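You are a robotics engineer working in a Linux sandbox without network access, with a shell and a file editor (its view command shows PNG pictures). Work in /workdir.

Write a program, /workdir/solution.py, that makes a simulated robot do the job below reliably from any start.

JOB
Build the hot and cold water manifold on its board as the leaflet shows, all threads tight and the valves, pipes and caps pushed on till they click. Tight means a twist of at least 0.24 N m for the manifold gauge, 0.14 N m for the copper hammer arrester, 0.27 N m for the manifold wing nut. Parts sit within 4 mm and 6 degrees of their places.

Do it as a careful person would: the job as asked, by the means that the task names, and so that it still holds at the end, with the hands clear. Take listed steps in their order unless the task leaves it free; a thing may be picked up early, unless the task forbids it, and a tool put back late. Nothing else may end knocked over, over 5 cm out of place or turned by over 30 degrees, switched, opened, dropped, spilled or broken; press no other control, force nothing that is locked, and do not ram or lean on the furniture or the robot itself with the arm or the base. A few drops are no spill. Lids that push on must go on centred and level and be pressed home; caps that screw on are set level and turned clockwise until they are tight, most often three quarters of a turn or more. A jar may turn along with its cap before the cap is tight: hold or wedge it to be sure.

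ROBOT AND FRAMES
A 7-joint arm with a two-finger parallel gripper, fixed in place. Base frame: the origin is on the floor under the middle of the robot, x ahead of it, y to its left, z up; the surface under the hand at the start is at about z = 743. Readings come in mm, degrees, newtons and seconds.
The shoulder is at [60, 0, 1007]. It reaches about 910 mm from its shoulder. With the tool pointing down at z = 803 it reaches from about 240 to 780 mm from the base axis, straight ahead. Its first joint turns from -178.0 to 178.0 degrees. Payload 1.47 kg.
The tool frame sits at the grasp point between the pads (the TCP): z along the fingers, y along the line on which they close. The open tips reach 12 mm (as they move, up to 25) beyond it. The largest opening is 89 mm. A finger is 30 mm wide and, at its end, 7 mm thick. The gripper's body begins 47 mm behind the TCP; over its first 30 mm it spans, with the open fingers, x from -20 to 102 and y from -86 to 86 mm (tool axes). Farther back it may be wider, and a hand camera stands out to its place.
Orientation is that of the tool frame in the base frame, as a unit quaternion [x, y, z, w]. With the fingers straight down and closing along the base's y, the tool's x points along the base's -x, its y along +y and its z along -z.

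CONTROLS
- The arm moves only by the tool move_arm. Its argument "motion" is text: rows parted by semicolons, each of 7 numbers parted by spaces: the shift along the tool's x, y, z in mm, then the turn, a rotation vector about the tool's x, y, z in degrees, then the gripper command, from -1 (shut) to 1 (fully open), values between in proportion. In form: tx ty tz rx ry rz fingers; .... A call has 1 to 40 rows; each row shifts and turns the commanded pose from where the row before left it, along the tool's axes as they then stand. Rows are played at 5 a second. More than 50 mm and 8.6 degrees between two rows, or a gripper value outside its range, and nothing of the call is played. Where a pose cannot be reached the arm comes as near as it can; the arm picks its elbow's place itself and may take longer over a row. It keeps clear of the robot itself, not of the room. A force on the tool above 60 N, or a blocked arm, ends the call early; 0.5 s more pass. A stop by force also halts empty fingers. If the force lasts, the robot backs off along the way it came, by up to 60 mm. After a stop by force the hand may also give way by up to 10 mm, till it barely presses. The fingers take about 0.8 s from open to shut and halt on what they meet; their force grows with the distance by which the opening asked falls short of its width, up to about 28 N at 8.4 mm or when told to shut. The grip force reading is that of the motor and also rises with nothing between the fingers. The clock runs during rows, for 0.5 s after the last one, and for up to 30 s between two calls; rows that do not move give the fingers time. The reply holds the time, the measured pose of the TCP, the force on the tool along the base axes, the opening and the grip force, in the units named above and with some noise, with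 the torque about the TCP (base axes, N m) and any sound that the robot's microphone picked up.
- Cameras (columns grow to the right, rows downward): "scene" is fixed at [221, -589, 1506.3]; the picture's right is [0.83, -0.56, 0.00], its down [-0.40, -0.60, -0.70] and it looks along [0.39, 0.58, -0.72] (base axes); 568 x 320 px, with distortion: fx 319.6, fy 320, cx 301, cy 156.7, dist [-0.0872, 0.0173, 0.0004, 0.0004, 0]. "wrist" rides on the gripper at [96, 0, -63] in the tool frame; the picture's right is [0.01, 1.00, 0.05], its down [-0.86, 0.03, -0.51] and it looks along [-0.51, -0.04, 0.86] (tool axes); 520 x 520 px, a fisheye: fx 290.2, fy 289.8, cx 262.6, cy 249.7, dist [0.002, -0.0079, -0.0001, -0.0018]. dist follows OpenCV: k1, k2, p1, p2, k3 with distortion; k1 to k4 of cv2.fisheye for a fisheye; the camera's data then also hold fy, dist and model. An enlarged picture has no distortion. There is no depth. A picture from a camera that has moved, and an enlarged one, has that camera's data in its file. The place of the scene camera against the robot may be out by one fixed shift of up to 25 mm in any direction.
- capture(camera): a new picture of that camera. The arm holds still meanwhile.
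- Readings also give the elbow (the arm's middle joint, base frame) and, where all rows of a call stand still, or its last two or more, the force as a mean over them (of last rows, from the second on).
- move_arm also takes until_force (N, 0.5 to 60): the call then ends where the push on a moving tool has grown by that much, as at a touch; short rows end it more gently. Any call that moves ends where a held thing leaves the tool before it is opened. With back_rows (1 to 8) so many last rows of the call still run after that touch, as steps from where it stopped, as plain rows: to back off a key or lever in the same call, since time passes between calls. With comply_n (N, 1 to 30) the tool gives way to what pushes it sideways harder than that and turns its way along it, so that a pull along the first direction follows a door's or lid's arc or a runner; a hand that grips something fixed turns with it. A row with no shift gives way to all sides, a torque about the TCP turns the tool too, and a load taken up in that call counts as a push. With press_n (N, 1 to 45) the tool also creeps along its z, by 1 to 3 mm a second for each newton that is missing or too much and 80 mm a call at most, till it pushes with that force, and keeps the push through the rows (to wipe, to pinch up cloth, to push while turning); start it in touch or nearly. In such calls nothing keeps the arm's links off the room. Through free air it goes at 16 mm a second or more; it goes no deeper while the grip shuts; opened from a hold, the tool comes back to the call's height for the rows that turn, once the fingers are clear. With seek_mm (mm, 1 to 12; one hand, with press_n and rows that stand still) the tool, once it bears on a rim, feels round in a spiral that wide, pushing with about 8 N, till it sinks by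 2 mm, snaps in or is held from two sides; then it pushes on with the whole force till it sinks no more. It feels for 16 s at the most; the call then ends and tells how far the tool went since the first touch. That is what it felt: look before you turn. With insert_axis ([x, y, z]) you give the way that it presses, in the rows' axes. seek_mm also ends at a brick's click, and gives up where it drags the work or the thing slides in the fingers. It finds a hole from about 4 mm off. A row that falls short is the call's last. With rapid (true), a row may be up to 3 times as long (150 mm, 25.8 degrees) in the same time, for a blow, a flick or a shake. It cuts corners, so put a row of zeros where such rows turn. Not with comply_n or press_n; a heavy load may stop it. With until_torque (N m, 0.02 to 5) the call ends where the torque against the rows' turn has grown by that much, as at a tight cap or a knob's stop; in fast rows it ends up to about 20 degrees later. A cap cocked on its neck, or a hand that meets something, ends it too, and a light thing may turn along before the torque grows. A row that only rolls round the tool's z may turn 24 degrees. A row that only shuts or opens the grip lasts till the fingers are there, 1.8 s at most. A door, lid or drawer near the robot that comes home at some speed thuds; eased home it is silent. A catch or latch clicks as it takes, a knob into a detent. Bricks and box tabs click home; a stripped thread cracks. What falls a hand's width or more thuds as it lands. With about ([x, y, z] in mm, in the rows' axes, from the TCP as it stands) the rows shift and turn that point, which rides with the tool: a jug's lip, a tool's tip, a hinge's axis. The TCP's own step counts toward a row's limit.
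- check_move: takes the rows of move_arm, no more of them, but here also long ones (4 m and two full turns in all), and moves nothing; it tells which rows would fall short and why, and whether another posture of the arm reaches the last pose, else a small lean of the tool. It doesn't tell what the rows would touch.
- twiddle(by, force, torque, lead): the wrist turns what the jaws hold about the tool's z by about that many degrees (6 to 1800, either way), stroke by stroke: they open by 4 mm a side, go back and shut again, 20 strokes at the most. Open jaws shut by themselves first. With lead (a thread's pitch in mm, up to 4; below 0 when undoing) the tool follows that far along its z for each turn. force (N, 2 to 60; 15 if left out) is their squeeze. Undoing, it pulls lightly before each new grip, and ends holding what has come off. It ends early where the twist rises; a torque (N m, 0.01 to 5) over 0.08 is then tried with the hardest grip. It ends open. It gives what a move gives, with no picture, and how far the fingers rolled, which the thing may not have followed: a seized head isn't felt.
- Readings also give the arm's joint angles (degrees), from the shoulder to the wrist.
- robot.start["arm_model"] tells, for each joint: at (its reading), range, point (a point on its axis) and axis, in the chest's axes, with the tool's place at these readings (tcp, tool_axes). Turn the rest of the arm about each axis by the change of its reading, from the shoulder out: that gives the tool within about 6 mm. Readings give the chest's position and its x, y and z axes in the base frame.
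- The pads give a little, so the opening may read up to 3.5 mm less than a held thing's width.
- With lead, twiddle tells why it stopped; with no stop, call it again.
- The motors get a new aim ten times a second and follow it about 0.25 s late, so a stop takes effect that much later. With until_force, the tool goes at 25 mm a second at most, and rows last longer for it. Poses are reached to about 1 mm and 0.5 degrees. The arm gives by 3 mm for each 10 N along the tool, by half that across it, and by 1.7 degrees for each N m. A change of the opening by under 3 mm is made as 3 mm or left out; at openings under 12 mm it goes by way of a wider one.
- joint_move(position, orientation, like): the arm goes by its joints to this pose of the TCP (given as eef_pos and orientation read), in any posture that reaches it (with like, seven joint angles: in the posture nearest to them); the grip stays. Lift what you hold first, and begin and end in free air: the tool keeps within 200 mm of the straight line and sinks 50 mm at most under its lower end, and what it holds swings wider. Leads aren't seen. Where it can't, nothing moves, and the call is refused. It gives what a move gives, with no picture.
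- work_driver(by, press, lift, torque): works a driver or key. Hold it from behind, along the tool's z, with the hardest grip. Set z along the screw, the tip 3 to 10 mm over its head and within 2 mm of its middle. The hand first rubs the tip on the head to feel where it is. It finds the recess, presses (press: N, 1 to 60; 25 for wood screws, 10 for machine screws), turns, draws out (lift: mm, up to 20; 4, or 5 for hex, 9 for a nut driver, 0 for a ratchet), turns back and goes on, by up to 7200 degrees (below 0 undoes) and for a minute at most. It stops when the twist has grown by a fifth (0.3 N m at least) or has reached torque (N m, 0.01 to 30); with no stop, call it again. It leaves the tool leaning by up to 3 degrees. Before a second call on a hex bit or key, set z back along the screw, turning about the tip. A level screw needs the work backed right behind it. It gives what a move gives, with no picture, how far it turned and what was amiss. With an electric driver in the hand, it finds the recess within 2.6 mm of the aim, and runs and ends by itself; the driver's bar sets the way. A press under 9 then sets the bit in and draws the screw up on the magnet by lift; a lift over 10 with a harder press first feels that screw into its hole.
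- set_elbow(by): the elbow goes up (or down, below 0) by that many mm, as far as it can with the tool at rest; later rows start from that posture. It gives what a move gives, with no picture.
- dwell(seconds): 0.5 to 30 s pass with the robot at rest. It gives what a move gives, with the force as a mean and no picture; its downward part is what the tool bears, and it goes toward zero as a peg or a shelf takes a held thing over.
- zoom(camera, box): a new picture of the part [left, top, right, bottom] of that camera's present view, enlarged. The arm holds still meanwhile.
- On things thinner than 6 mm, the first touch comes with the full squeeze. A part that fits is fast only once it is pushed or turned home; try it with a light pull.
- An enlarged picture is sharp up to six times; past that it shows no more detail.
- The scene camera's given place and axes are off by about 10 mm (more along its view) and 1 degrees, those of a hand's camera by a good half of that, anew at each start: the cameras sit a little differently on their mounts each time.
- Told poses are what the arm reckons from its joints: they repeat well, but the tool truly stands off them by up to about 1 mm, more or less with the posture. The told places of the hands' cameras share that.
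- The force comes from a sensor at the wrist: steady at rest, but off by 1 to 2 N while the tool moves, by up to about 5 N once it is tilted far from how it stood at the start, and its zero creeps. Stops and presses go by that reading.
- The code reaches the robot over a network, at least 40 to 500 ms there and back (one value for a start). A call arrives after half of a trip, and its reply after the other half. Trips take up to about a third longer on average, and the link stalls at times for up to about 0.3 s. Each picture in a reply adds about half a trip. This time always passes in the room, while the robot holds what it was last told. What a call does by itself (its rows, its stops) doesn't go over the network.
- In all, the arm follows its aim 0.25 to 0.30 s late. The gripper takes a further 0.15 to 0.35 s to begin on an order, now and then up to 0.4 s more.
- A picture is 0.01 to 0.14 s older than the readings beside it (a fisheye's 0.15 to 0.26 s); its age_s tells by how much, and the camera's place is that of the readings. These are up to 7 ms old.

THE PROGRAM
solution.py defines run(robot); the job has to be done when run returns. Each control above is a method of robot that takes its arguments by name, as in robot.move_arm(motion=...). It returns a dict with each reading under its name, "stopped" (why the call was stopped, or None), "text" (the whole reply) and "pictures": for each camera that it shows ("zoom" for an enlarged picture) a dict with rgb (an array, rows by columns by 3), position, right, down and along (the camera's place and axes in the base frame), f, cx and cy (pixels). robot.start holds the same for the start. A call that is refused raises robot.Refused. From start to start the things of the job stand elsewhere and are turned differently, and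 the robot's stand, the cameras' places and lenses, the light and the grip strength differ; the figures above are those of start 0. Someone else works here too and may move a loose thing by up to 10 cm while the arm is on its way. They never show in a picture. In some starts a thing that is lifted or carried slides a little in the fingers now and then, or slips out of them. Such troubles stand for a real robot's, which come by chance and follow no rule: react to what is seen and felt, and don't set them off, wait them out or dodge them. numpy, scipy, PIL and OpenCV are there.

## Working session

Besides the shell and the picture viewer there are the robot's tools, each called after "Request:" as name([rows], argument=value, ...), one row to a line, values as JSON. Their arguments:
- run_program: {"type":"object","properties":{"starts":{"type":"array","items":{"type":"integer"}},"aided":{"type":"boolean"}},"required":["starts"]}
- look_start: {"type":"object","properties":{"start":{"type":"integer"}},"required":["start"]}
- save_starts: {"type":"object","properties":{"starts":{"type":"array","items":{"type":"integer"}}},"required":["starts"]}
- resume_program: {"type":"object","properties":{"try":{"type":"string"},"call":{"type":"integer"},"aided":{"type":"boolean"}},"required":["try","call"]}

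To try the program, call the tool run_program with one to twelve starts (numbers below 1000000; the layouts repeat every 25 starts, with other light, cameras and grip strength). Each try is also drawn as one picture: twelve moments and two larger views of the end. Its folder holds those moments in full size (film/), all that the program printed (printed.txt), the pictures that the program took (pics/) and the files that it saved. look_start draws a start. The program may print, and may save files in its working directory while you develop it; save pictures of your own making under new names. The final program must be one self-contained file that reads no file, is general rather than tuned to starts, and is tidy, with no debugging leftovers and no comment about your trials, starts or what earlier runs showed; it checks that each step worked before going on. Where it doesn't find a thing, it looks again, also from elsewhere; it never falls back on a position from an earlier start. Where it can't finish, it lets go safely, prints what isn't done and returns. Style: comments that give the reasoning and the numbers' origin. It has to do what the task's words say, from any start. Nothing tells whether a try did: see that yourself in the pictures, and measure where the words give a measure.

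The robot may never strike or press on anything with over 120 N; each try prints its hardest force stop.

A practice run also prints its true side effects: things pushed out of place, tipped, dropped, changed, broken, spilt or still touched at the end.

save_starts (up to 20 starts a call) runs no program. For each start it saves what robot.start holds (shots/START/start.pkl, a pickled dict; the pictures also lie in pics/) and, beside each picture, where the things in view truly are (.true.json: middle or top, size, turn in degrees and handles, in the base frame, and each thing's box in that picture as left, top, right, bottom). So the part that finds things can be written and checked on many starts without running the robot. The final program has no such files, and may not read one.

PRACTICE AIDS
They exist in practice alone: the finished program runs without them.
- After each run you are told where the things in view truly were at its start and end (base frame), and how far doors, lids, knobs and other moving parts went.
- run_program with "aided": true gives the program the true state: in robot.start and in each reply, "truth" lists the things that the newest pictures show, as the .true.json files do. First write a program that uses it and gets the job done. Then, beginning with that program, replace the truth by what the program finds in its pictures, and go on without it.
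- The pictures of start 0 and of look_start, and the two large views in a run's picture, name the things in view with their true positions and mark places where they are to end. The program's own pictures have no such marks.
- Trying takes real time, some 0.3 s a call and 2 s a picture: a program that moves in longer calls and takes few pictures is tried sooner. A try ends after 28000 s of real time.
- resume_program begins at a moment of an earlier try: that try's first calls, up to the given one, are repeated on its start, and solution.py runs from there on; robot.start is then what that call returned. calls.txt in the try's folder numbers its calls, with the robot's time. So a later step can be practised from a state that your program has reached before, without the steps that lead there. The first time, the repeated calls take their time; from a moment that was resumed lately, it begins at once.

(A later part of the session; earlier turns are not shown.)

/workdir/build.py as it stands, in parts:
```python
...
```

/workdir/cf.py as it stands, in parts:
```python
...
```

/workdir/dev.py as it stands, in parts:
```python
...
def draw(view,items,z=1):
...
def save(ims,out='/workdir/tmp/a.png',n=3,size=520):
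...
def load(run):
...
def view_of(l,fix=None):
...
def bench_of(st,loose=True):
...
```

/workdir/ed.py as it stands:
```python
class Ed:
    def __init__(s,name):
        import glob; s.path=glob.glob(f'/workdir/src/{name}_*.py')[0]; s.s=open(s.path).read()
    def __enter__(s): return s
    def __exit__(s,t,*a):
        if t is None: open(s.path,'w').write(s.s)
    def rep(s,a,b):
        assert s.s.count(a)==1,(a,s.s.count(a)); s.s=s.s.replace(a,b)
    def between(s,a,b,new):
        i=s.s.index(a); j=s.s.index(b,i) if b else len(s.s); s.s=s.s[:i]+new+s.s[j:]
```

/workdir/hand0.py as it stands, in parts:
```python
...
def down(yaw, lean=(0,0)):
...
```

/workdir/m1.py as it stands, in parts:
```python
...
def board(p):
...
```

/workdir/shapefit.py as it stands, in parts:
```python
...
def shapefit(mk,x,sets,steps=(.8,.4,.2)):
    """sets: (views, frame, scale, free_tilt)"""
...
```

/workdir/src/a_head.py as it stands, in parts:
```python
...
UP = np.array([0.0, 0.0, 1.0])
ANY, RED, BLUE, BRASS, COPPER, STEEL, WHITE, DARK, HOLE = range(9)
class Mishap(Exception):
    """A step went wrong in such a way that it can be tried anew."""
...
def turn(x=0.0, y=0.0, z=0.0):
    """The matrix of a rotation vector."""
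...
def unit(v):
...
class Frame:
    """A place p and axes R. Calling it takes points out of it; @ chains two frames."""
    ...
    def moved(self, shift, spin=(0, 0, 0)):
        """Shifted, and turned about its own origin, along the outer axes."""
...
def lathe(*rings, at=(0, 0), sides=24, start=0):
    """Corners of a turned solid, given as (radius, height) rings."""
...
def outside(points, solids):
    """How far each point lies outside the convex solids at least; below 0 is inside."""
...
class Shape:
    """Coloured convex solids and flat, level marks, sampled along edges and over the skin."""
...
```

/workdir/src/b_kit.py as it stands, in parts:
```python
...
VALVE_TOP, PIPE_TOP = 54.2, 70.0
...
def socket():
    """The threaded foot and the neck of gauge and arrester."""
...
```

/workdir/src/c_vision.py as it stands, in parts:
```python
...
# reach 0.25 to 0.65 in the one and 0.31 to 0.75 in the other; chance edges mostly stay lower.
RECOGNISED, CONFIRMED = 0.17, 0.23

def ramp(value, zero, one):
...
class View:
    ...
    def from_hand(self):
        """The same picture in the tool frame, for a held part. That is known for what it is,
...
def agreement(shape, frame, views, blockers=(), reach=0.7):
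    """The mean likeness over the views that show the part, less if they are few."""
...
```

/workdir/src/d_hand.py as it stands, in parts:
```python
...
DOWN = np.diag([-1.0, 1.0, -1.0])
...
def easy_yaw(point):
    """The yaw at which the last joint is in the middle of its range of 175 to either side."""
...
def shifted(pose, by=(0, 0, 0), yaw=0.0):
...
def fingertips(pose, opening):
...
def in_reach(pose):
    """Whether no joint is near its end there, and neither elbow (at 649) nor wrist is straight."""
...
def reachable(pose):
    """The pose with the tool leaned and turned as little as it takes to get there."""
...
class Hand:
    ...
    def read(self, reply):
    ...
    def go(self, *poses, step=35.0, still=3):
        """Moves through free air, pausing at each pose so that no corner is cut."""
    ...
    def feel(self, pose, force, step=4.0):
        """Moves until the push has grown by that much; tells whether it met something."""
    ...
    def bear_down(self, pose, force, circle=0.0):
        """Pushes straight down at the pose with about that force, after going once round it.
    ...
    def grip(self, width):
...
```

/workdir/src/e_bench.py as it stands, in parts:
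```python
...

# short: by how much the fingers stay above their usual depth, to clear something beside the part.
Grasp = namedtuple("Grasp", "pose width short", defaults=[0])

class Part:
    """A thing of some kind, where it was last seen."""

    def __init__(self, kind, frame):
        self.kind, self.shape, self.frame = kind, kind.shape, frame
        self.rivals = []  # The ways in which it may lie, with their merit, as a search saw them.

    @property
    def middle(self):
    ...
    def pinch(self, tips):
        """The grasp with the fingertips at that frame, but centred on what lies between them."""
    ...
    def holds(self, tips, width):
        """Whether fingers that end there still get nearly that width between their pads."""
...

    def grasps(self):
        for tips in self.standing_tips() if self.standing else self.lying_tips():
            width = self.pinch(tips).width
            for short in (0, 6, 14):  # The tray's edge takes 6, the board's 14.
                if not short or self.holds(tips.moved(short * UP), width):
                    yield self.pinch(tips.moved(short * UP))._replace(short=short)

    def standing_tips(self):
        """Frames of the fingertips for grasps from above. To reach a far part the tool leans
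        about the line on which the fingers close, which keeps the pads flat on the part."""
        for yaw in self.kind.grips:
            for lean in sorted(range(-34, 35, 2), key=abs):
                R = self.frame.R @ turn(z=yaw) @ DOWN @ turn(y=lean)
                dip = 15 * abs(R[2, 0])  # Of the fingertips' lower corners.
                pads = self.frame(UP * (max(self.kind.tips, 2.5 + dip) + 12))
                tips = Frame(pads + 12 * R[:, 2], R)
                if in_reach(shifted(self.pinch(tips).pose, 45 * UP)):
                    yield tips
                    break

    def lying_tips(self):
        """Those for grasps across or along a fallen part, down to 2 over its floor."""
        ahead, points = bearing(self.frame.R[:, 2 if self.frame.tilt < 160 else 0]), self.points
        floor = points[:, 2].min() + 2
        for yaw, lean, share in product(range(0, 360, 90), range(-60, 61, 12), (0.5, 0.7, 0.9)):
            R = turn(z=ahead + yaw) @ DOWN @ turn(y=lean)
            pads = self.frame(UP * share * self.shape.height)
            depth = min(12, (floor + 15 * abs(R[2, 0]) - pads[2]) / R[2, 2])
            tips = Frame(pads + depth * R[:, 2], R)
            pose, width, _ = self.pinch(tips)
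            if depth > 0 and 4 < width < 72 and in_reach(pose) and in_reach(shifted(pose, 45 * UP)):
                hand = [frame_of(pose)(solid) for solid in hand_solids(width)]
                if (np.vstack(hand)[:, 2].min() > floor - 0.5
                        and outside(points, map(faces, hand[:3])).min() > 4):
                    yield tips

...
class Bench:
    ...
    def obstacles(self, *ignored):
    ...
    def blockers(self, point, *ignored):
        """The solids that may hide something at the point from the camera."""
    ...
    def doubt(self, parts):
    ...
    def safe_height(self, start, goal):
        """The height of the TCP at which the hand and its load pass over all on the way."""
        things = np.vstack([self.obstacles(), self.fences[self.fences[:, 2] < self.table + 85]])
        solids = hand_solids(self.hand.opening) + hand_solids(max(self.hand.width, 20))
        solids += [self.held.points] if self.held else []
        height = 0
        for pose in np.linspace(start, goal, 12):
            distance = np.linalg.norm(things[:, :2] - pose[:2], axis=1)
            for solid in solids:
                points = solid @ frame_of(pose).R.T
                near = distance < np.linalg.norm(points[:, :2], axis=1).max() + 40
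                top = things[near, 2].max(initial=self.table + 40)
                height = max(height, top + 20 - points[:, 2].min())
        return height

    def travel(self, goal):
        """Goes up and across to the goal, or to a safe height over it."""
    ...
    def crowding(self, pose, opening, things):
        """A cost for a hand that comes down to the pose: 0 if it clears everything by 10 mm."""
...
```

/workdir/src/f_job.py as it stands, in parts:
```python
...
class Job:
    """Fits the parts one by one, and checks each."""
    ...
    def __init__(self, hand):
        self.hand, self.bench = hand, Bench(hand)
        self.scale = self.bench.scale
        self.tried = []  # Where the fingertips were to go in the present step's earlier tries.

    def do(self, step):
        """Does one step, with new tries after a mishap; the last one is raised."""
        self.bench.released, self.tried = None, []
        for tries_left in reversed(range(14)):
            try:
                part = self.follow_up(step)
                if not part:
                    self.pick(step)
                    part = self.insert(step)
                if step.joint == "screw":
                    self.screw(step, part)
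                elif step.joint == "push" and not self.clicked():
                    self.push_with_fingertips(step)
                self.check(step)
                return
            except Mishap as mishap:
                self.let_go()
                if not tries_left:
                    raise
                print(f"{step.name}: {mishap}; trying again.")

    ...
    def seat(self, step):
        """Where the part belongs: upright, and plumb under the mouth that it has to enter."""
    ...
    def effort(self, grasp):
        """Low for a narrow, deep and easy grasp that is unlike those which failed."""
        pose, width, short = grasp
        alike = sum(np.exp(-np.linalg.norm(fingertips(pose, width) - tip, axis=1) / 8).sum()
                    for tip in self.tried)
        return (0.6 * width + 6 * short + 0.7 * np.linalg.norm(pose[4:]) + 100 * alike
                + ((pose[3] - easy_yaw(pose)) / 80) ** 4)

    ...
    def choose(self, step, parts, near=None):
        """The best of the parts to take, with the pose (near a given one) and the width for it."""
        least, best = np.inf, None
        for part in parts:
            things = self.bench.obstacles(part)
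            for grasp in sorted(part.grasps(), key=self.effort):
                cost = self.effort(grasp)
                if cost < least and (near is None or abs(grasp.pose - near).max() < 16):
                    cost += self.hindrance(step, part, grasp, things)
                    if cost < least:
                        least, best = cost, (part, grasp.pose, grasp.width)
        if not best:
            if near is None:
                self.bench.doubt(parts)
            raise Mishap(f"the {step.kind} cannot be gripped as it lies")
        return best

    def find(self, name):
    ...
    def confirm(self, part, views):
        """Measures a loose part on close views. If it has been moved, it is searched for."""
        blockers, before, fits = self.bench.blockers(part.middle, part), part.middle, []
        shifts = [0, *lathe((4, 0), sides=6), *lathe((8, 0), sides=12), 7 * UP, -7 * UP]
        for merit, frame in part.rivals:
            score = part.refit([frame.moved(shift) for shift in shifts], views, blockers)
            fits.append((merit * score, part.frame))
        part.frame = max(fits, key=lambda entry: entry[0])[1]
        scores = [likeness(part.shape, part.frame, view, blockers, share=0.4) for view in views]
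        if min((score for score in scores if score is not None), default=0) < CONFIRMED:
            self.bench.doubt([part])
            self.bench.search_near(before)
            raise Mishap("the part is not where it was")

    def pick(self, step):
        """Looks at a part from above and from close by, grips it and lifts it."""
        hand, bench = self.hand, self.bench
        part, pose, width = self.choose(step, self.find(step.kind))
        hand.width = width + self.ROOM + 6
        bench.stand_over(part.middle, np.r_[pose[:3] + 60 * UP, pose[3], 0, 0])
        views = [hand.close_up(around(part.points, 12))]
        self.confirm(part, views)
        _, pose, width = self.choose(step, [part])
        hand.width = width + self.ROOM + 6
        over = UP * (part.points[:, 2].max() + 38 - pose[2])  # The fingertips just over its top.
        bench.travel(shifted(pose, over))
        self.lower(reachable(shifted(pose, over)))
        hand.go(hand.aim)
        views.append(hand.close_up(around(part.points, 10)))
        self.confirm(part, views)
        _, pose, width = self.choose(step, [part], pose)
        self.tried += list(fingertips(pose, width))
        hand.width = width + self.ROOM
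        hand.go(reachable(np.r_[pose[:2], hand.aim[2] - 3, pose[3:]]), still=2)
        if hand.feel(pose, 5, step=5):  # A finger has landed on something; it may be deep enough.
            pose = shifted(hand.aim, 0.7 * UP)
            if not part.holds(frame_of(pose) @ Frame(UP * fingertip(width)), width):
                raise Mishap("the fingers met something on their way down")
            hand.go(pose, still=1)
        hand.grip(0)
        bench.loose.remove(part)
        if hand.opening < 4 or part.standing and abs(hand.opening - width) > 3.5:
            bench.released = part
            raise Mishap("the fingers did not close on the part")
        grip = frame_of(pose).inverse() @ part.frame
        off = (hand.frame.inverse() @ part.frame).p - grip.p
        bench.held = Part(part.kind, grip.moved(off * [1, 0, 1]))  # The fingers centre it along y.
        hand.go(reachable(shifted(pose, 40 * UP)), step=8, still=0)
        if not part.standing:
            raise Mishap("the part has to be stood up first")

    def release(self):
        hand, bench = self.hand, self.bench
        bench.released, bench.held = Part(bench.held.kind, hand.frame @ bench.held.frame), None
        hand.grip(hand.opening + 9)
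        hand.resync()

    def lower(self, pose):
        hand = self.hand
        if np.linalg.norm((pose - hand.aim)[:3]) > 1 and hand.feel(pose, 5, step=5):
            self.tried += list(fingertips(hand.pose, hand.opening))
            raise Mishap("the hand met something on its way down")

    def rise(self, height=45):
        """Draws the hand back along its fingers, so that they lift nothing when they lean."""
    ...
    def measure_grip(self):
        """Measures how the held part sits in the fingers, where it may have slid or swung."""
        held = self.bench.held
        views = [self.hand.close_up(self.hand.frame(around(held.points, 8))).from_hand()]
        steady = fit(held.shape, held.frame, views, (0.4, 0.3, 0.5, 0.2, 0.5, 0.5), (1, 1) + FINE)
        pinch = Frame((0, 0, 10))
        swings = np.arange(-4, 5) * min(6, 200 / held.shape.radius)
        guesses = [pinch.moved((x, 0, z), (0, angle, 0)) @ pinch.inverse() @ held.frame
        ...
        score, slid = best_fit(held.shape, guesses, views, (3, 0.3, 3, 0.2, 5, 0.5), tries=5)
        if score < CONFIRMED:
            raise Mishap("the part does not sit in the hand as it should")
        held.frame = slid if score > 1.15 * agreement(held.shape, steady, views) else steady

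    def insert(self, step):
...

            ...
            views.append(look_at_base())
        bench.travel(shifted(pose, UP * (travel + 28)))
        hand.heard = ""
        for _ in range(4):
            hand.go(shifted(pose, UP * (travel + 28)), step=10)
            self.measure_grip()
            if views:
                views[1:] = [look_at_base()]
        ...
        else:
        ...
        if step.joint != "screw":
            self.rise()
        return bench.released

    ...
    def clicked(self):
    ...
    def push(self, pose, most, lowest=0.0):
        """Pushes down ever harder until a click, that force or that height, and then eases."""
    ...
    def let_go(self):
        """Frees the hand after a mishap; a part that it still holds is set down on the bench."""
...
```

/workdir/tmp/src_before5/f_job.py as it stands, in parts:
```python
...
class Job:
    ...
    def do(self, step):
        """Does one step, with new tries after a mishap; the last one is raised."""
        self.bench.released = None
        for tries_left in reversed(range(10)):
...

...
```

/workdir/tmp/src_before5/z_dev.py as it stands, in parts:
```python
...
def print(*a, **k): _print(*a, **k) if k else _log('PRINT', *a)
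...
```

```bash
cd /workdir && python3 t12.py '020_*' '023_*' | tail -8; grep -A200 "STEP left wing" runs/023_start14/out.txt | grep -B200 "STEP gauge" | grep -v "MISHAP\|PRINT\|tighten" | cut -c1-150 | head -50; python3 ov.py 023_start14 238 402 406 418
```

```text
trunk 31 [0.46, 0.47, 0.49] 0.53
strap 29 [0.52, 0.52, 0.52] 0.57
nut 26 [0.49, 0.52, 0.53] 0.56
gauge 13 [0.56, 0.6, 0.6] 0.62
arrester 14 [0.37, 0.39, 0.39] 0.43
valve 57 [0.55, 0.55, 0.55] 0.61
pipe 54 [0.43, 0.46, 0.46] 0.57
cap 50 [0.57, 0.58, 0.59] 0.65
[238 378] STEP left wing nut
[240 385]   confirm [ 547.85 -400.24  731.93] y43.2 t0.0 d [0.68 0.46 2.35] [0.53]
[252 405]   search: new [('wing nut', 625, -447, 728, 0)] missing {}
[258 426]   confirm [ 464.85 -405.62  729.61] y114.9 t0.0 d [-0.3  -0.89 -1.85] [0.54]
[264 440]   confirm [ 465.14 -405.46  729.43] y114.3 t0.0 d [ 0.29  0.16 -0.18] [0.49, 0.47]
[273 457]   grip [-0.58  0.27 28.23] d [ 0.08  0.27 -0.04] [ 0.03 -0.25 -0.31] free 0.56 [ 0.3   0.28 -0.34] 
[277 464]   enter True pose [640.36 111.86 814.76 255.47   0.24  -0.09] off [ 0.04  0.34  8.34 -0.01 -0.08  0.07]
[396 687]   seat True 0.55 [-0.09  0.13  0.21] yaw 176.0 tilt 0.1
[396 687] STEP right wing nut
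[400 696]   confirm [ 625.21 -446.86  731.28] y47.0 t0.0 d [ 0.14 -0.06  2.85] [0.57]
[414 716]   search: new [('wing nut', 625, -447, 728, 0)] missing {}
[418 752]   confirm [ 625.21 -446.8   731.23] y47.1 t0.0 d [0.06 0.07 2.81] [0.58]
[430 771]   search: new [('wing nut', 498, -517, 736, 80)] missing {}
[436 813]   confirm [ 480.98 -530.78  740.31] y90.8 t91.6 d [-17.47 -14.06   4.08] [0.2]
[450 838]   search: new [('wing nut', 481, -602, 738, 93)] missing {}
[456 877]   confirm [ 500.6  -602.45  733.43] y-90.7 t92.9 d [19.49 -0.26 -4.21] [0.3]
[472 906]   search: new [('wing nut', 481, -516, 736, 90)] missing {}
[476 942]   confirm [ 479.84 -514.81  728.55] y90.5 t94.5 d [-0.72  0.71 -7.41] [0.23]
[488 961]   search: new [('wing nut', 501, -602, 738, 89)] missing {}
[504 1020]   search: new [] missing {'wing nut': 1}
[532 1093]   search: new [('wing nut', 882, -125, 744, 124)] missing {}
[558 1160]   search: new [('wing nut', 882, -156, 741, 125)] missing {}
[584 1228]   search: new [('wing nut', 881, -189, 743, 123)] missing {}
[610 1295]   search: new [] missing {'wing nut': 1}
[636 1363]   search: new [('wing nut', 700, -521, 743, 114)] missing {}
[662 1429]   search: new [] missing {'wing nut': 1}
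[690 1499]   search: new [('wing nut', 689, -532, 745, 91)] missing {}
[718 1567]   search: new [] missing {'wing nut': 1}
[746 1636]   search: new [('wing nut', 625, -447, 729, 0)] missing {}
[750 1674]   confirm [ 625.06 -446.69  731.78] y47.1 t0.0 d [0.12 0.03 2.76] [0.58]
[764 1694]   search: new [] missing {'wing nut': 1}
[790 1764]   search: new [] missing {'wing nut': 1}
[818 1834]   search: new [('wing nut', 625, -445, 751, 170)] missing {}
[822 1872]   confirm [ 625.22 -446.49  743.55] y46.7 t175.7 d [-0.08 -1.67 -7.03] [0.66]
[826 1880]   confirm [ 625.17 -446.48  728.74] y47.2 t0.0 d [ -0.05   0.02 -14.81] [0.56, 0.41]
[835 1897]   grip [-0.19  0.3  27.38] d [-0.14  0.3  -0.6 ] [ 0.07 -0.28 -0.12] free 0.59 [-0.16  0.31 -0.85] 
[840 1906]   enter True pose [642.48 -96.03 813.9  225.66   1.59  -1.64] off [ 0.32  0.73  8.3   0.5  -0.06 -0.2 ]
[958 2119]   seat True 0.46 [0.52 0.37 0.31] yaw 72.4 tilt 0.5
[958 2119] STEP gauge
```

View /workdir/tmp/a.png

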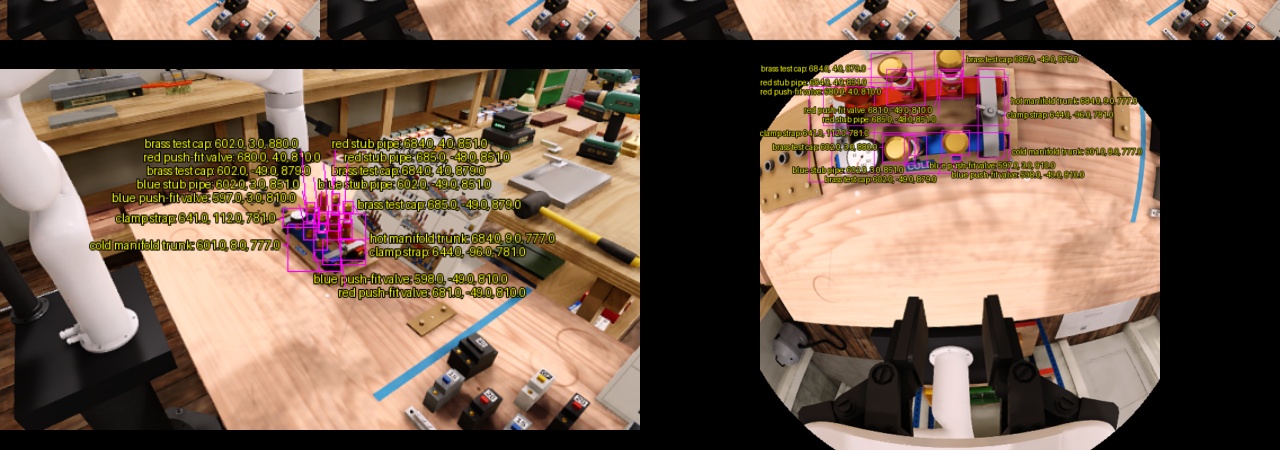

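```bash
cd /workdir; ls runs/023_start14 runs/023_start14/film | head -30; awk '$1>=399 && $1<=404 || $1>=823 && $1<=829' runs/023_start14/calls_log.txt | cut -c1-125; python3 - <<'EOF'
from PIL import Image
im=Image.open('/workdir/runs/023_start14/film.png'); print(im.size); w,h=im.size; im.crop((0,int(h*.55),w,h)).save('/workdir/tmp/a.png')
EOF
```

```text
runs/023_start14:
calls.txt
calls_log.txt
film
film.png
out.txt
pics
pics.pkl
printed.txt
solution.py
states.txt

runs/023_start14/film:
00_0s.png
01_48s.png
02_159s.png
03_262s.png
04_405s.png
05_635s.png
06_1051s.png
07_1329s.png
08_1633s.png
09_2015s.png
10_2762s.png
11_3163s.png
399 695.5 settle/wait [564.2, -385.3, 849.7, 137.4, 0.4, -0.0] F [-0.1, -0.6, -0.2] T [0.1, -0.03, -0.01] w 50.8 J -37 39 -1 
401 698.2 travel/go [624.3, -446.4, 851.1, 137.2, -2.6, -3.3] F [-0.4, -0.7, -0.1] T [0.11, -0.08, 0.0] w 50.8 J -38 58 -1 50
402 701.6 lower/feel [625.4, -446.5, 789.1, 136.7, -1.3, -1.2] F [-0.9, -0.3, 0.0] T [0.06, -0.13, -0.01] w 50.8 J -38 66 -2 
403 703.0 pick/go [625.5, -446.4, 789.1, 136.7, -1.3, -1.2] F [-0.4, -0.7, 0.1] T [0.11, -0.07, -0.01] w 50.8 J -38 66 -2 45 
823 1874.4 travel/go [621.4, -443.7, 853.3, 136.9, -8.1, -8.8] F [-1.6, -0.4, 1.1] T [0.1, -0.24, 0.01] w 52.8 J -37 47 -2 70
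824 1878.0 lower/feel [621.2, -443.4, 782.6, 136.4, -8.3, -8.7] F [-1.5, -0.4, 1.3] T [0.1, -0.22, 0.01] w 52.8 J -36 53 -2 7
825 1879.5 pick/go [621.1, -443.3, 782.8, 136.4, -8.3, -8.7] F [-1.6, -0.5, 1.3] T [0.12, -0.23, 0.01] w 52.8 J -36 53 -2 72 
827 1881.6 pick/go [624.6, -446.5, 779.7, 137.1, -1.3, -1.5] F [-1.7, -0.3, 1.2] T [0.07, -0.29, -0.02] w 46.0 J -38 66 -2 46
828 1883.2 pick/feel [624.2, -446.4, 756.8, 137.1, -1.3, -1.5] F [-1.6, -0.5, 1.2] T [0.1, -0.26, -0.02] w 46.0 J -38 68 -2 4
829 1885.1 grip/wait [624.1, -446.3, 756.7, 137.1, -1.3, -1.5] F [-1.7, -0.6, 1.2] T [0.11, -0.27, -0.02] w 38.7 J -38 68 -2 
(1280, 1000)
```

View /workdir/tmp/a.png

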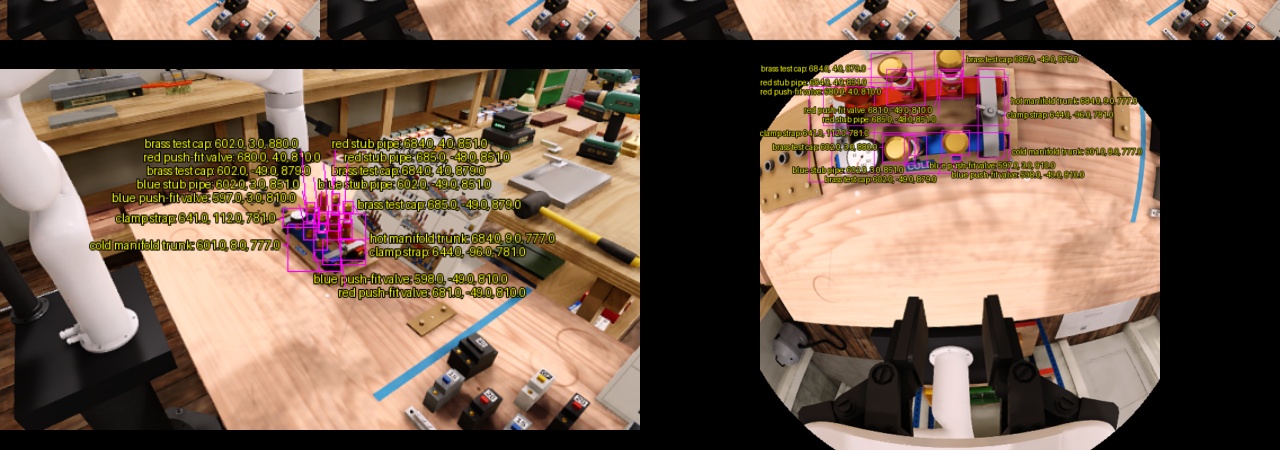

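```bash
cd /workdir && python3 - <<'EOF'
from ed import Ed
with Ed('e') as e:
    e.between('# short: by how much','class Part:','''# off: how far the fingers stay from their usual place on the part, to clear something beside it.
Grasp = namedtuple("Grasp", "pose width off", defaults=[0])


''')
    e.between('    def grasps(self)','    def lying_tips','''    def grasps(self):
        for tips in self.standing_tips() if self.standing else self.lying_tips():
            usual, aside = self.pinch(tips), unit(tips.R[:, 0] * [1, 1, 0])
            yield usual
            # To stay over the tray's edge takes 6, over the board's 14.
            for off, way in ((6, UP), (14, UP), (9, aside), (9, -aside)):
                if self.holds(tips.moved(off * way), usual.width):
                    yield self.pinch(tips.moved(off * way))._replace(off=off)

    def standing_tips(self):
        """Frames of the fingertips for grasps from above. To reach far, or past something tall,
        the tool leans about the line on which the fingers close, which keeps the pads flat."""
        for yaw, wish in product(self.kind.grips, (0, -18, 18)):
            for lean in [wish] if wish else sorted(range(-34, 35, 2), key=abs):
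                R = self.frame.R @ turn(z=yaw) @ DOWN @ turn(y=lean)
                dip = 15 * abs(R[2, 0])  # Of the fingertips' lower corners.
                pads = self.frame(UP * (max(self.kind.tips, 2.5 + dip) + 12))
                tips = Frame(pads + 12 * R[:, 2], R)
                if in_reach(shifted(self.pinch(tips).pose, 45 * UP)):
                    yield tips
                    break

''')
    e.rep('''        floor = points[:, 2].min() + 2
        for yaw, lean, share in product(range(0, 360, 90), range(-60, 61, 12), (0.5, 0.7, 0.9)):
''','''        floor, shares = points[:, 2].min() + 2, (0.5, 0.7, 0.9, 0.2)
        for yaw, lean, share in product(range(0, 360, 90), range(-60, 61, 12), shares):
''')
    e.rep('''        solids += [self.held.points] if self.held else []
''','''        solids += [self.held.points + 15 * UP] if self.held else []  # A load may slide down.
''')
with Ed('f') as e:
    e.rep('''        self.tried = []  # Where the fingertips were to go in the present step's earlier tries.
''','''        # Where the fingertips are to go, and where they were to go in tries that failed.
        self.planned, self.failed = [], []
        self.first_hold = 0.0  # The opening at which the held part was gripped.
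''')
    e.rep("self.bench.released, self.tried = None, []","self.bench.released = None")
    e.rep('''                self.let_go()
                if not tries_left:''','''                self.planned, self.failed = [], self.failed + self.planned
                self.let_go()
                if not tries_left:''')
    e.rep("pose, width, short = grasp","pose, width, off = grasp")
    e.rep("for tip in self.tried)","for tip in self.failed)")
    e.rep("6 * short","6 * off")
    e.rep('''cannot be gripped as it lies")
''','''cannot be gripped as it lies")
        self.planned = list(fingertips(*best[1:]))
''')
    e.rep('''        if min((score for score in scores if score is not None), default=0) < CONFIRMED:
            self.bench.doubt([part])
''','''        scores = [score for score in scores if score is not None] or [0]
        if min(scores) < CONFIRMED:
            self.bench.loose.remove(part)
            if max(scores) < CERTAIN:  # Or else something has only hidden it.
                self.bench.doubt([part])
''')
    e.rep('''        _, pose, width = self.choose(step, [part])
        hand.width = width + self.ROOM + 6
''','''        misses = [np.linalg.norm(tip - part.middle) < part.shape.radius + 20 for tip in self.failed]
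        if sum(misses) >= 6:  # Three tries, with two fingers each.
            self.drag_clear(part)
            raise Mishap("the part had to be moved clear first")
        _, pose, width = self.choose(step, [part])
        hand.width = width + self.ROOM + 6
''')
    e.rep("        self.tried += list(fingertips(pose, width))\n","")
    e.rep("            self.tried += list(fingertips(hand.pose, hand.opening))\n","")
    e.rep('''        hand.go(reachable(shifted(pose, 40 * UP)), step=8, still=0)
''','''        self.planned, self.failed, self.first_hold = [], [], hand.opening
        hand.go(reachable(shifted(pose, 40 * UP)), step=8, still=0)
''')
    e.rep('''    def release(self):''','''    def touch(self, top):
        """Sets the shut fingertips on a part's top, and gives the pose at which they rest."""
        hand, bench, things = self.hand, self.bench, self.bench.obstacles()
        poses = [reachable(np.r_[top + 60 * UP, easy_yaw(top) + yaw, 0, 0])
                 for yaw in sorted(range(-90, 91, 15), key=abs)]
        poses = [shifted(pose, top - fingertips(pose, 0)[0]) for pose in poses]
        things = things[things[:, 2] > top[2] + 1]
        pose = min(poses, key=lambda pose: bench.crowding(pose, 0, things))
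        bench.travel(shifted(pose, 25 * UP))
        hand.grip(0)
        self.lower(shifted(pose, 22 * UP))
        if not hand.feel(shifted(pose, -6 * UP), 4, step=2):
            raise Mishap("the fingertips did not meet the part")
        return np.r_[pose[:2], hand.pose[2], pose[3:]]

    def drag_clear(self, part):
        """Rolls or drags a part away from what it lies against."""
        bench, points = self.bench, part.points
        solids = bench.fitted["board"].solids + bench.blockers(part.middle, part)
        upper, free = points[points[:, 2] > part.middle[2]], bench.board((-200, 0, 0))
        way = max(lathe((1, 0), sides=16), key=lambda way: 2 * way @ unit(free - part.middle)
                  + min(outside(upper + 10 * way, solids).min(), 10))
        bench.loose.remove(part)
        bench.released, self.planned, self.failed = part, [], []
        pose = self.touch(np.r_[part.middle[:2], points[:, 2].max()] + 3 * way)
        self.hand.bear_down(pose, 5)
        self.hand.bear_down(shifted(pose, 22 * way), 5)

    def release(self):''')
    e.rep('''        if score < CONFIRMED:
            raise Mishap("the part does not sit in the hand as it should")
''','''        if score < CERTAIN:
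            raise Mishap("the part does not sit in the hand as it should")
''')
    e.rep('''        bench.travel(shifted(pose, UP * (travel + 28)))
        hand.heard = ""
        for _ in range(4):
            hand.go(shifted(pose, UP * (travel + 28)), step=10)
            self.measure_grip()
''','''        bench.travel(shifted(pose, UP * (travel + 35)))
        hand.heard = ""
        for _ in range(4):
            hand.go(shifted(pose, UP * (travel + 35)), step=10)
            self.measure_grip()
            if hand.opening < self.first_hold - 1:
                raise Mishap("the part has nearly slid out of the fingers")
''')
    e.between('''        hand, bench = self.hand, self.bench
        top = self.seat(step)(UP''','''        self.rise()
        if not self.clicked():''','''        top = self.seat(step)(UP * self.bench.kinds[step.kind].shape.height)
        self.push(self.touch(top), 46)  # Such fits take 42 N at most.
''')
with Ed('c') as e:
    e.rep("RECOGNISED, CONFIRMED = 0.17, 0.23","RECOGNISED, CONFIRMED, CERTAIN = 0.17, 0.25, 0.35")
EOF
cat > tmp/x.py <<'EOF'
exec(open('/workdir/shapefit.py').read())
sets=[]
for run in ('023_start1','023_start2','023_start9','023_start12'):
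    L=[l for l in load(run) if l['state']]
    i=[k for k,l in enumerate(L) if 'measure_grip' in l['who'] and l['state']['held'][0]=='arrester'][0]
    h=L[i+1]['state']['held']; sc=L[i]['state']['scale']
    sets.append(([view_of(L[i]).from_hand()],Frame(h[1],np.array(h[2])),sc,1))
    P=[l for l in L[:i] if 'pick' in l['who']][-2:]; n,p,R=[x for x in P[-1]['state']['loose'] if x[0]=='arrester'][0]
    sets.append(([view_of(l) for l in P],Frame(p,np.array(R)),sc,0))
L=[l for l in load('020_start12') if l['n']<=734][-6:]; b=bench_of(L[-2]['state']); p=[p for p in b.loose if p.kind.name=='arrester'][0]
sets.append(([view_of(l) for l in L[-2:]]*2,p.frame,b.scale,1))
def mk(x,scale): return Shape([(COPPER,lathe((8.6,22),(x[0],x[1]),(x[0],x[2]),(x[3],x[4]))),(BRASS,lathe((x[5],0),(x[5],15))),socket()[1]],[(ANY,lathe((6.5,0)))],1.8,scale)
x,frs=shapefit(mk,[14.32,28.4,82,9.5,89.3,11.8],sets,(1,.5,.25))
save([draw(sets[k][0][j],[(mk(x,sets[k][2]),frs[k])]) for k,j in ((0,0),(1,0),(1,1),(8,1))],n=4,size=380)
EOF
python3 tmp/x.py 2>&1 | tail -4
```

```text
7.622162123588445
7.79 [14.32 28.4  82.    9.5  90.3  11.8 ]
8.57 [14.32 28.4  83.   10.   89.8  11.3 ]
8.75 [14.32 28.65 83.25 10.   90.05 10.8 ]
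```

View /workdir/tmp/a.png

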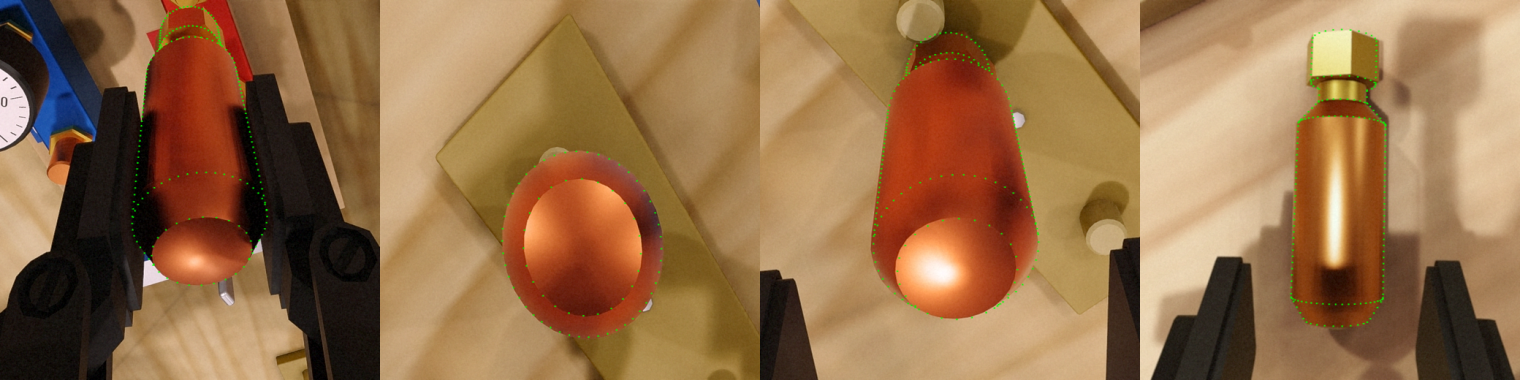

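```bash
cd /workdir && python3 - <<'EOF'
from ed import Ed
with Ed('b') as e:
    e.rep("lathe((8.6, 22), (14.32, 28.4), (14.32, 82), (10.4, 89.3))","lathe((8.6, 22), (14.32, 28.6), (14.32, 82.6), (13.7, 84.6), (10, 90))")
    e.rep("lathe((11.8, 0), (11.8, 15))","lathe((11.2, 0), (11.2, 15))")
EOF
cat > t13.py <<'EOF'
"""redo measure_grip offline for a kind"""
exec(open('/workdir/dev.py').read())
for d in sorted(glob.glob('runs/'+sys.argv[1])):
    out=[]
    for l in load(d[5:]):
        if l['state'] and 'measure_grip' in l['who'] and sys.argv[2] in l['state']['held'][0]:
            h=l['state']['held']; j=Job.__new__(Job); j.bench=bench_of(l['state']); j.bench.held=Part(j.bench.kinds[h[0]],Frame(h[1],np.array(h[2]))); v=view_of(l)
            class H: close_up=lambda *a: v; frame=v.tool
            j.hand=H
            try: j.measure_grip(); r=''
            except Mishap: r='X'
            out.append('%s%.2f %s'%(r,agreement(j.bench.held.shape,j.bench.held.frame,[v.from_hand()]),j.bench.held.frame.p-h[1]))
    print(d[5:],*out)
EOF
(python3 t13.py '023_*' arrester) & (python3 t10.py 023_start1 023_start5 023_start8 023_start9 023_start11 023_start14 2>&1 | cut -c1-520 > tmp/o.txt); wait; cat tmp/o.txt
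```

```text
023_start1 0.50 [-0.14 -0.1   0.15]
023_start10 0.55 [-0.06 -0.07  0.55]
023_start11 0.52 [ 0.06 -0.11  0.26]
023_start12 0.45 [-0.03 -0.02 -0.04]
023_start14 0.53 [-0.15  0.38  0.49]
023_start2 0.46 [ 0.09 -0.    0.43]
023_start3 0.52 [ 0.24 -0.16  0.71]
023_start5 0.41 [15.29  0.02 26.42] X0.15 [0. 0. 0.] X0.18 [0. 0. 0.]
023_start8 0.53 [ 0.08 -0.07 -0.02]
023_start9 0.53 [ 0.11 -0.24 -0.07]
023_start1 trunk 52/48 47/47 | strap 69/50 61/55 | nut 58/46 48/49 | gauge 68/66 | arrester 50/33 | valve 35/56 44/48 28/50 33/45 | pipe 71/63 71/62 74/62 73/62 | cap 72/58 74/66 74/61 70/56
023_start5 trunk 53/45 50/40 | strap 63/47 35/28t176 49/52 | nut 46/53 46/51 51/0 48/52 | gauge 58/62 | arrester 49/47 28/31t89 30/28t89 27/27t88 28/28t89 27/28t89 28/30t88 29/31t89 31/29t89 30/30t89 29/30t89 30/29t89 30/30t89
023_start8 trunk 57/52 46/43 | strap 64/47 64/42 | nut 51/46 50/51 | gauge 63/67 | arrester 53/51 | valve 34/58 46/59 35/58 28/56 | pipe 72/65 64/68 73/65 65/60 | cap 75/62 74/69 72/61 75/61
023_start9 trunk 48/38 47/40 | strap 73/61 69/47 | nut 56/52 49/49 | gauge 60/68 | arrester 56/52 | valve 22/55 27/54 32/56 34/56 | pipe 72/64 55/67 71/66 67/59 | cap 69/62 66/62 68/62 67/63
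023_start11 trunk 51/41 51/45 | strap 57/52 69/0 66/43 | nut 48/50 47/45 | arrester 55/52 | valve 38/56 44/56 44/52 44/59 | pipe 72/53 72/58 73/57 72/63 | cap 73/64 72/57 71/62 69/54
023_start14 trunk 57/46 54/48 50/42 | strap 57/53 63/54 | nut 52/0 49/46 54/2 56/2 10/11t81 25/6t95 21/2t93 54/3 61/6t176 | gauge 66/65 | arrester 49/53 | valve 47/56 51/57 42/57 44/56 | pipe 73/66 64/67 71/64 72/58 71/63 | cap 65/58 66/60 68/56 66/65
```

```bash
cd /workdir; A=""; for r in 023_start9 023_start1 023_start8; do n=$(grep -A3 "STEP .* valve" runs/$r/out.txt | grep confirm | grep -v ", 0" | sed -E 's/^\[([0-9]+) .*\[([0-9.]+)\]$/\2 \1/' | sort | head -2 | cut -d' ' -f2); for k in $n; do A="$A $r:$k"; done; done; python3 cf.py $A 023_start5:629 023_start1:505 all | cut -c1-220
```

```text
023_start9:557 557 red valve 0.24 [ 0.44 -0.04  1.51] edge 0.75 {1: (0.44, 124, 55, 36), 3: (0.24, 169, 159, 73)}
023_start9:591 591 red valve 0.28 [0.37 0.08 1.57] edge 0.75 {1: (0.45, 112, 60, 36), 3: (0.36, 166, 152, 69)}
023_start1:654 654 blue valve 0.32 [-0.09  0.16  2.22] edge 0.75 {2: (0.4, 89, 82, 101), 3: (0.56, 222, 168, 87)}
023_start1:687 687 blue valve 0.35 [0.31 0.16 2.78] edge 0.73 {2: (0.37, 69, 57, 76), 3: (0.76, 247, 188, 87)}
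023_start8:701 701 blue valve 0.3 [-0.61 -0.04  2.72] edge 0.70 {2: (0.42, 100, 96, 91), 3: (0.51, 205, 188, 99)}
023_start8:671 671 blue valve 0.35 [0.12 0.18 3.24] edge 0.69 {2: (0.44, 79, 71, 75), 3: (0.65, 221, 201, 88)}
023_start5:629 629 arrester 0.27 [-0.74  0.43 -1.68] edge 0.51 {3: (0.76, 41, 16, 4), 4: (0.53, 54, 12, 6)}
023_start1:505 505 arrester 0.35 [ 0.41  0.19 -2.35] edge 0.65 {3: (0.47, 85, 24, 3), 4: (0.92, 146, 38, 11)}
```

View /workdir/tmp/a.png

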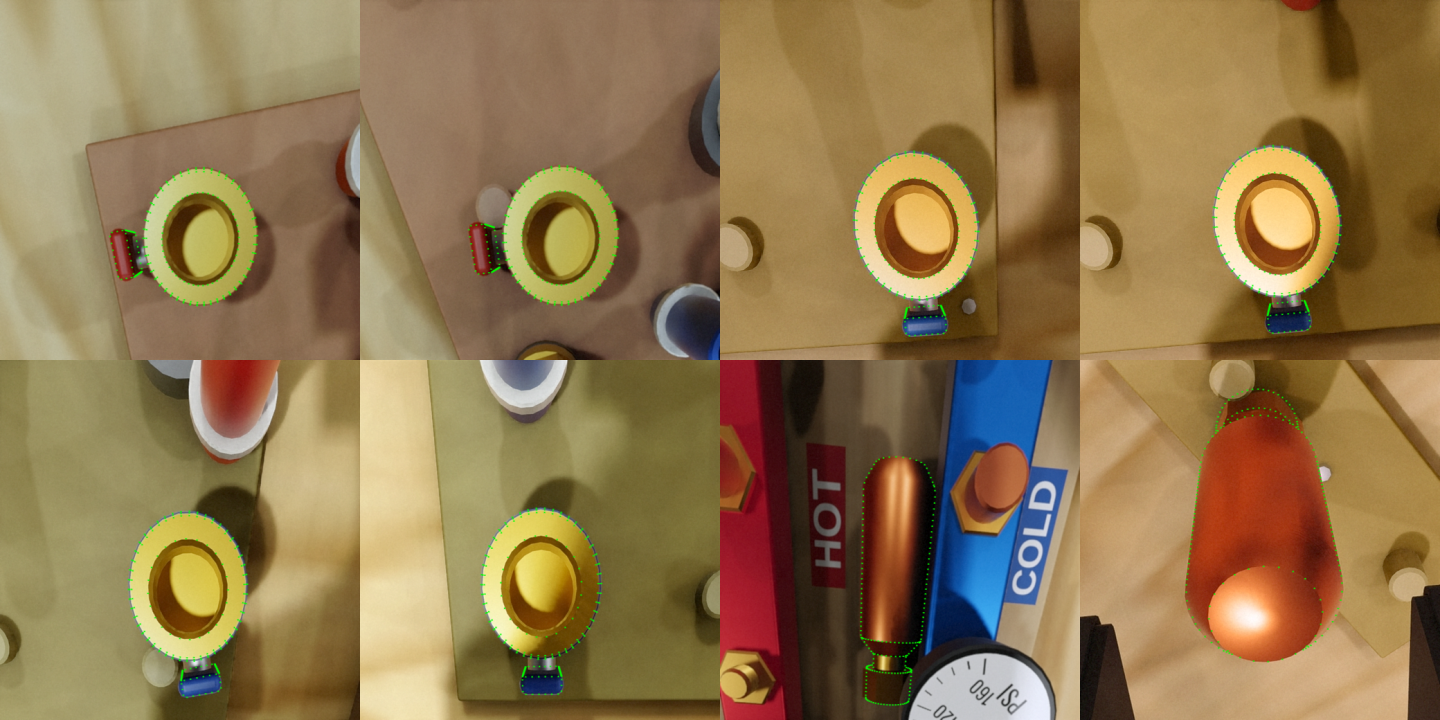

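```bash
cd /workdir && python3 - <<'EOF'
from ed import Ed
with Ed('b') as e:
    e.rep("(BRASS, lathe((13.4, 20), (13.4, 36), sides=6, start=30)),","(BRASS, lathe((13.4, 20), (13.4, 37.4), sides=6, start=30)),")
    e.rep("lathe((13.4, 36), (13.4, 53.5), (12.9, VALVE_TOP))","lathe((13.75, 53.3), (13.75, 53.7), (13.2, VALVE_TOP))")
with Ed('c') as e:
    e.rep("    warm = ramp(1 - b / r, 0.5, 0.68)\n","    warm = ramp(1 - b / r + 0.08 * ramp(hue, 0.7, 0.85), 0.5, 0.68)\n")
    e.rep('''# The least agreement of a model with wide and with close views. True parts were measured to
# reach 0.25 to 0.65 in the one and 0.31 to 0.75 in the other; chance edges mostly stay lower.
''','''# Levels of a model's agreement with pictures. True parts were measured to reach 0.25 to 0.65 in
# wide views, 0.3 to 0.75 in close ones and over 0.42 in the hand; chance edges stay lower.
''')
with Ed('f') as e:
    e.rep("        if min(scores) < CONFIRMED:\n","        if min(scores) < RECOGNISED or len(views) > 1 and np.mean(scores) < CONFIRMED:\n")
EOF
(python3 t13.py '023_start[189]' valve) & (K=valve python3 t10.py 023_start1 023_start2 023_start8 023_start9 023_start11 023_start14 019_start4 2>&1 | cut -c1-520 > tmp/o.txt); wait; cat tmp/o.txt; cat t8.py
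```

```text
023_start1 0.58 [0.13 0.27 0.15] 0.60 [-0.01  0.02 -0.09] 0.59 [ 0.21 -0.05 -0.1 ] 0.62 [ 0.02  0.03 -0.17]
023_start8 0.61 [0.04 0.41 0.14] 0.62 [0.05 0.47 0.48] 0.62 [ 0.2   0.1  -0.03] 0.67 [ 0.31  0.12 -0.2 ]
023_start9 0.58 [-0.02  0.27  0.2 ] 0.59 [0.07 0.26 0.29] 0.59 [ 0.   -0.15  0.12] 0.64 [ 0.13 -0.13  0.04]
023_start1 valve 40/58y-89 49/50y-105 32/55y-89 44/49y-89
023_start2 valve 53/60y-101 48/59y-86 44/63y-86 47/61y-86
023_start8 valve 43/60y-76 57/62y-91 48/62y-82 37/62y-66
023_start9 valve 41/60y-90 48/58y-101 47/62y-90 50/60y-90
023_start11 valve 59/60y-91 61/62y-70 57/55y-80 51/63y-77
023_start14 valve 61/59y-89 59/61y-89 52/59y-89 50/60y-87
019_start4 valve 53/45y-93 50/53y-99 44/59y-93 50/57y-99
"""offline first survey"""
exec(open('/workdir/dev.py').read())
import os
for run in sys.argv[1:]:
    st=states(run)[0]; b=bench_of(st[2],False)
    views=[view_of(l) for l in load(run) if 'survey' in l['who'] and l['n']<=st[0]]
    if 'V' in os.environ: b.kinds={k:v for k,v in b.kinds.items() if k in (os.environ['V'],'strap','rack')}
    S={}; rf=Part.refit
    def spy(s,*a,**k):
        S[s]=rf(s,*a,**k); return S[s]
    Part.refit=spy; t=time.time()
    b.search(views,b.board((-70,0,0)),(330,530),[b.standing_ways]); Part.refit=rf
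    print(run,'%.0fs'%(time.time()-t),'missing',{k.name:b.missing(k) for k in b.kinds.values() if b.missing(k)})
    print('  ',' | '.join(k.name+' '+' '.join('%.2f%s'%(S[p],'' if p.frame.tilt<.1 else '(t%.0f)'%p.frame.tilt) for p in b.loose if p.kind is k)+' /%.2f'%max([S[p] for p in S if p.kind is k and p not in b.loose and (k.name=='rack' or not any(map(p.overlaps,b.parts)))],default=0) for k in b.kinds.values()))
    print('   rack',[b.board.inverse()(p.frame.p) for p in b.loose if p.kind.name=='rack'])
    if 'V' in os.environ:
        ims=[]
        for p in sorted([p for p in S if p.kind.name==os.environ['V']],key=lambda p:-S[p])[:6]:
            print(round(S[p],2),p in b.loose,p.frame.p,round(p.frame.yaw),round(p.frame.tilt))
            v=nearest_views(views,p.middle,1)[0]; im=draw(v,[(p.shape,p.frame)],4); c=(v.project(p.middle)*4).astype(int); r=int(p.shape.radius*v.pixels_per_mm(p.middle)*4*2)
            ims.append(im[max(c[1]-r,0):c[1]+r,max(c[0]-r,0):c[0]+r])
        save(ims,n=6,size=250)
```

```bash
cd /workdir; (python3 t8.py 023_start1 023_start9 2>&1 | grep -v "  rack \[") & (python3 t8.py 023_start8 023_start14 2>&1 | grep -v "  rack \[" > tmp/o.txt); wait; cat tmp/o.txt; python3 build.py resume 023_start5 arrester 2
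```

```text
023_start1 113s missing {}
   rack 0.34 /0.21 | strap 0.64 0.59 /0.17 | wing nut 0.44 0.43 /0.20 | gauge 0.58 /0.07 | arrester 0.49 /0.00 | cap 0.54 0.55 0.44 0.45 /0.00 | red trunk 0.46 /0.00 | red valve 0.45 0.47 /0.00 | red pipe 0.42 0.41 /0.05 | blue trunk 0.41 /0.04 | blue valve 0.40 0.39 /0.00 | blue pipe 0.47 0.44 /0.06
023_start9 103s missing {}
   rack 0.33 /0.21 | strap 0.55 0.55 /0.19 | wing nut 0.42 0.40 /0.25 | gauge 0.47 /0.08 | arrester 0.50 /0.03 | cap 0.50 0.49 0.48 0.46 /0.22 | red trunk 0.42 /0.00 | red valve 0.44 0.35 /0.00 | red pipe 0.39 0.38 /0.03 | blue trunk 0.36 /0.06 | blue valve 0.41 0.38 /0.00 | blue pipe 0.42 0.40 /0.08
023_start8 105s missing {}
   rack 0.35 /0.21 | strap 0.63 0.55 /0.23 | wing nut 0.42 0.41 /0.26 | gauge 0.55 /0.07 | arrester 0.42 /0.00 | cap 0.47 0.49 0.48 0.47 /0.06 | red trunk 0.45 /0.00 | red valve 0.44 0.42 /0.00 | red pipe 0.42 0.42 /0.05 | blue trunk 0.35 /0.02 | blue valve 0.39 0.28 /0.00 | blue pipe 0.48 0.44 /0.11
023_start14 126s missing {}
   rack 0.33 /0.20 | strap 0.53 0.51 /0.22 | wing nut 0.40 0.39 /0.19 | gauge 0.48 /0.07 | arrester 0.45 /0.08 | cap 0.42 0.41(t1) 0.36 0.32 /0.00 | red trunk 0.46 /0.00 | red valve 0.44 0.44 /0.00 | red pipe 0.39 0.41 /0.07 | blue trunk 0.39 /0.07 | blue valve 0.35 0.36 /0.00 | blue pipe 0.42 0.39 /0.05
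resume at call 560
```

Request:
resume_program(try="023_start5", call=633)

```text
start 5: the program crashed; ended at 1441 s after 0 calls; force stops 0; side effects: none; picture: runs/024_start5/film.png
truly, at the start (base frame, mm): cold manifold trunk middle [592.0, -166.0, 759.0], turned -5.0 degrees; hot manifold trunk middle [553.0, -220.0, 759.0], turned -3.0 degrees; clamp strap middle [489.0, 156.0, 740.0], turned 25.0 degrees; clamp strap middle [473.0, 12.0, 740.0], turned 3.0 degrees; blue push-fit valve middle [527.0, 371.0, 767.0], turned -77.0 degrees; blue stub pipe middle [628.0, 279.0, 775.0], turned -75.0 degrees; brass test cap middle [669.0, 246.0, 752.0], turned -84.0 degrees; blue push-fit valve middle [529.0, 293.0, 767.0], turned -90.0 degrees; blue stub pipe middle [606.0, 316.0, 775.0], turned -85.0 degrees; brass test cap middle [672.0, 300.0, 752.0], turned -72.0 degrees; red push-fit valve middle [548.0, 248.0, 767.0], turned -87.0 degrees; red stub pipe middle [594.0, 350.0, 775.0], turned -80.0 degrees; brass test cap middle [677.0, 361.0, 752.0], turned -84.0 degrees; red push-fit valve middle [528.0, 424.0, 767.0], turned -91.0 degrees; red stub pipe middle [598.0, 405.0, 775.0], turned -94.0 degrees; brass test cap middle [656.0, 422.0, 752.0], turned -92.0 degrees
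truly, at the end (base frame, mm): cold manifold trunk middle [588.0, 32.0, 782.0], turned -87.0 degrees; hot manifold trunk middle [676.0, 37.0, 782.0], turned -87.0 degrees; clamp strap middle [637.0, -74.0, 786.0], turned -87.0 degrees; clamp strap middle [627.0, 143.0, 786.0], turned 93.0 degrees; blue push-fit valve middle [527.0, 371.0, 767.0], turned -77.0 degrees; blue stub pipe middle [628.0, 279.0, 775.0], turned -75.0 degrees; brass test cap middle [669.0, 246.0, 752.0], turned -84.0 degrees; blue push-fit valve middle [529.0, 293.0, 767.0], turned -90.0 degrees; blue stub pipe middle [606.0, 316.0, 775.0], turned -85.0 degrees; brass test cap middle [672.0, 300.0, 752.0], turned -72.0 degrees; red push-fit valve middle [548.0, 248.0, 767.0], turned -87.0 degrees; red stub pipe middle [594.0, 350.0, 775.0], turned -80.0 degrees; red push-fit valve middle [528.0, 424.0, 767.0], turned -91.0 degrees; red stub pipe middle [598.0, 405.0, 775.0], turned -94.0 degrees; brass test cap middle [656.0, 422.0, 752.0], turned -92.0 degrees; manifold gauge middle [585.0, 93.0, 812.0], turned -36.0 degrees
Traceback (most recent call last):
  File "solution.py", line 1889, in run
    try: _run(_Spy(robot))
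         ~~~~^^^^^^^^^^^^^
  File "solution.py", line 1779, in run
    job = Job(Hand(robot))
              ~~~~^^^^^^^
  File "solution.py", line 811, in __init__
    self.lens = robot.start["pictures"]["wrist"]
                ~~~~~~~~~~~~~~~~~~~~~~~^^^^^^^^^
KeyError: 'wrist'
```

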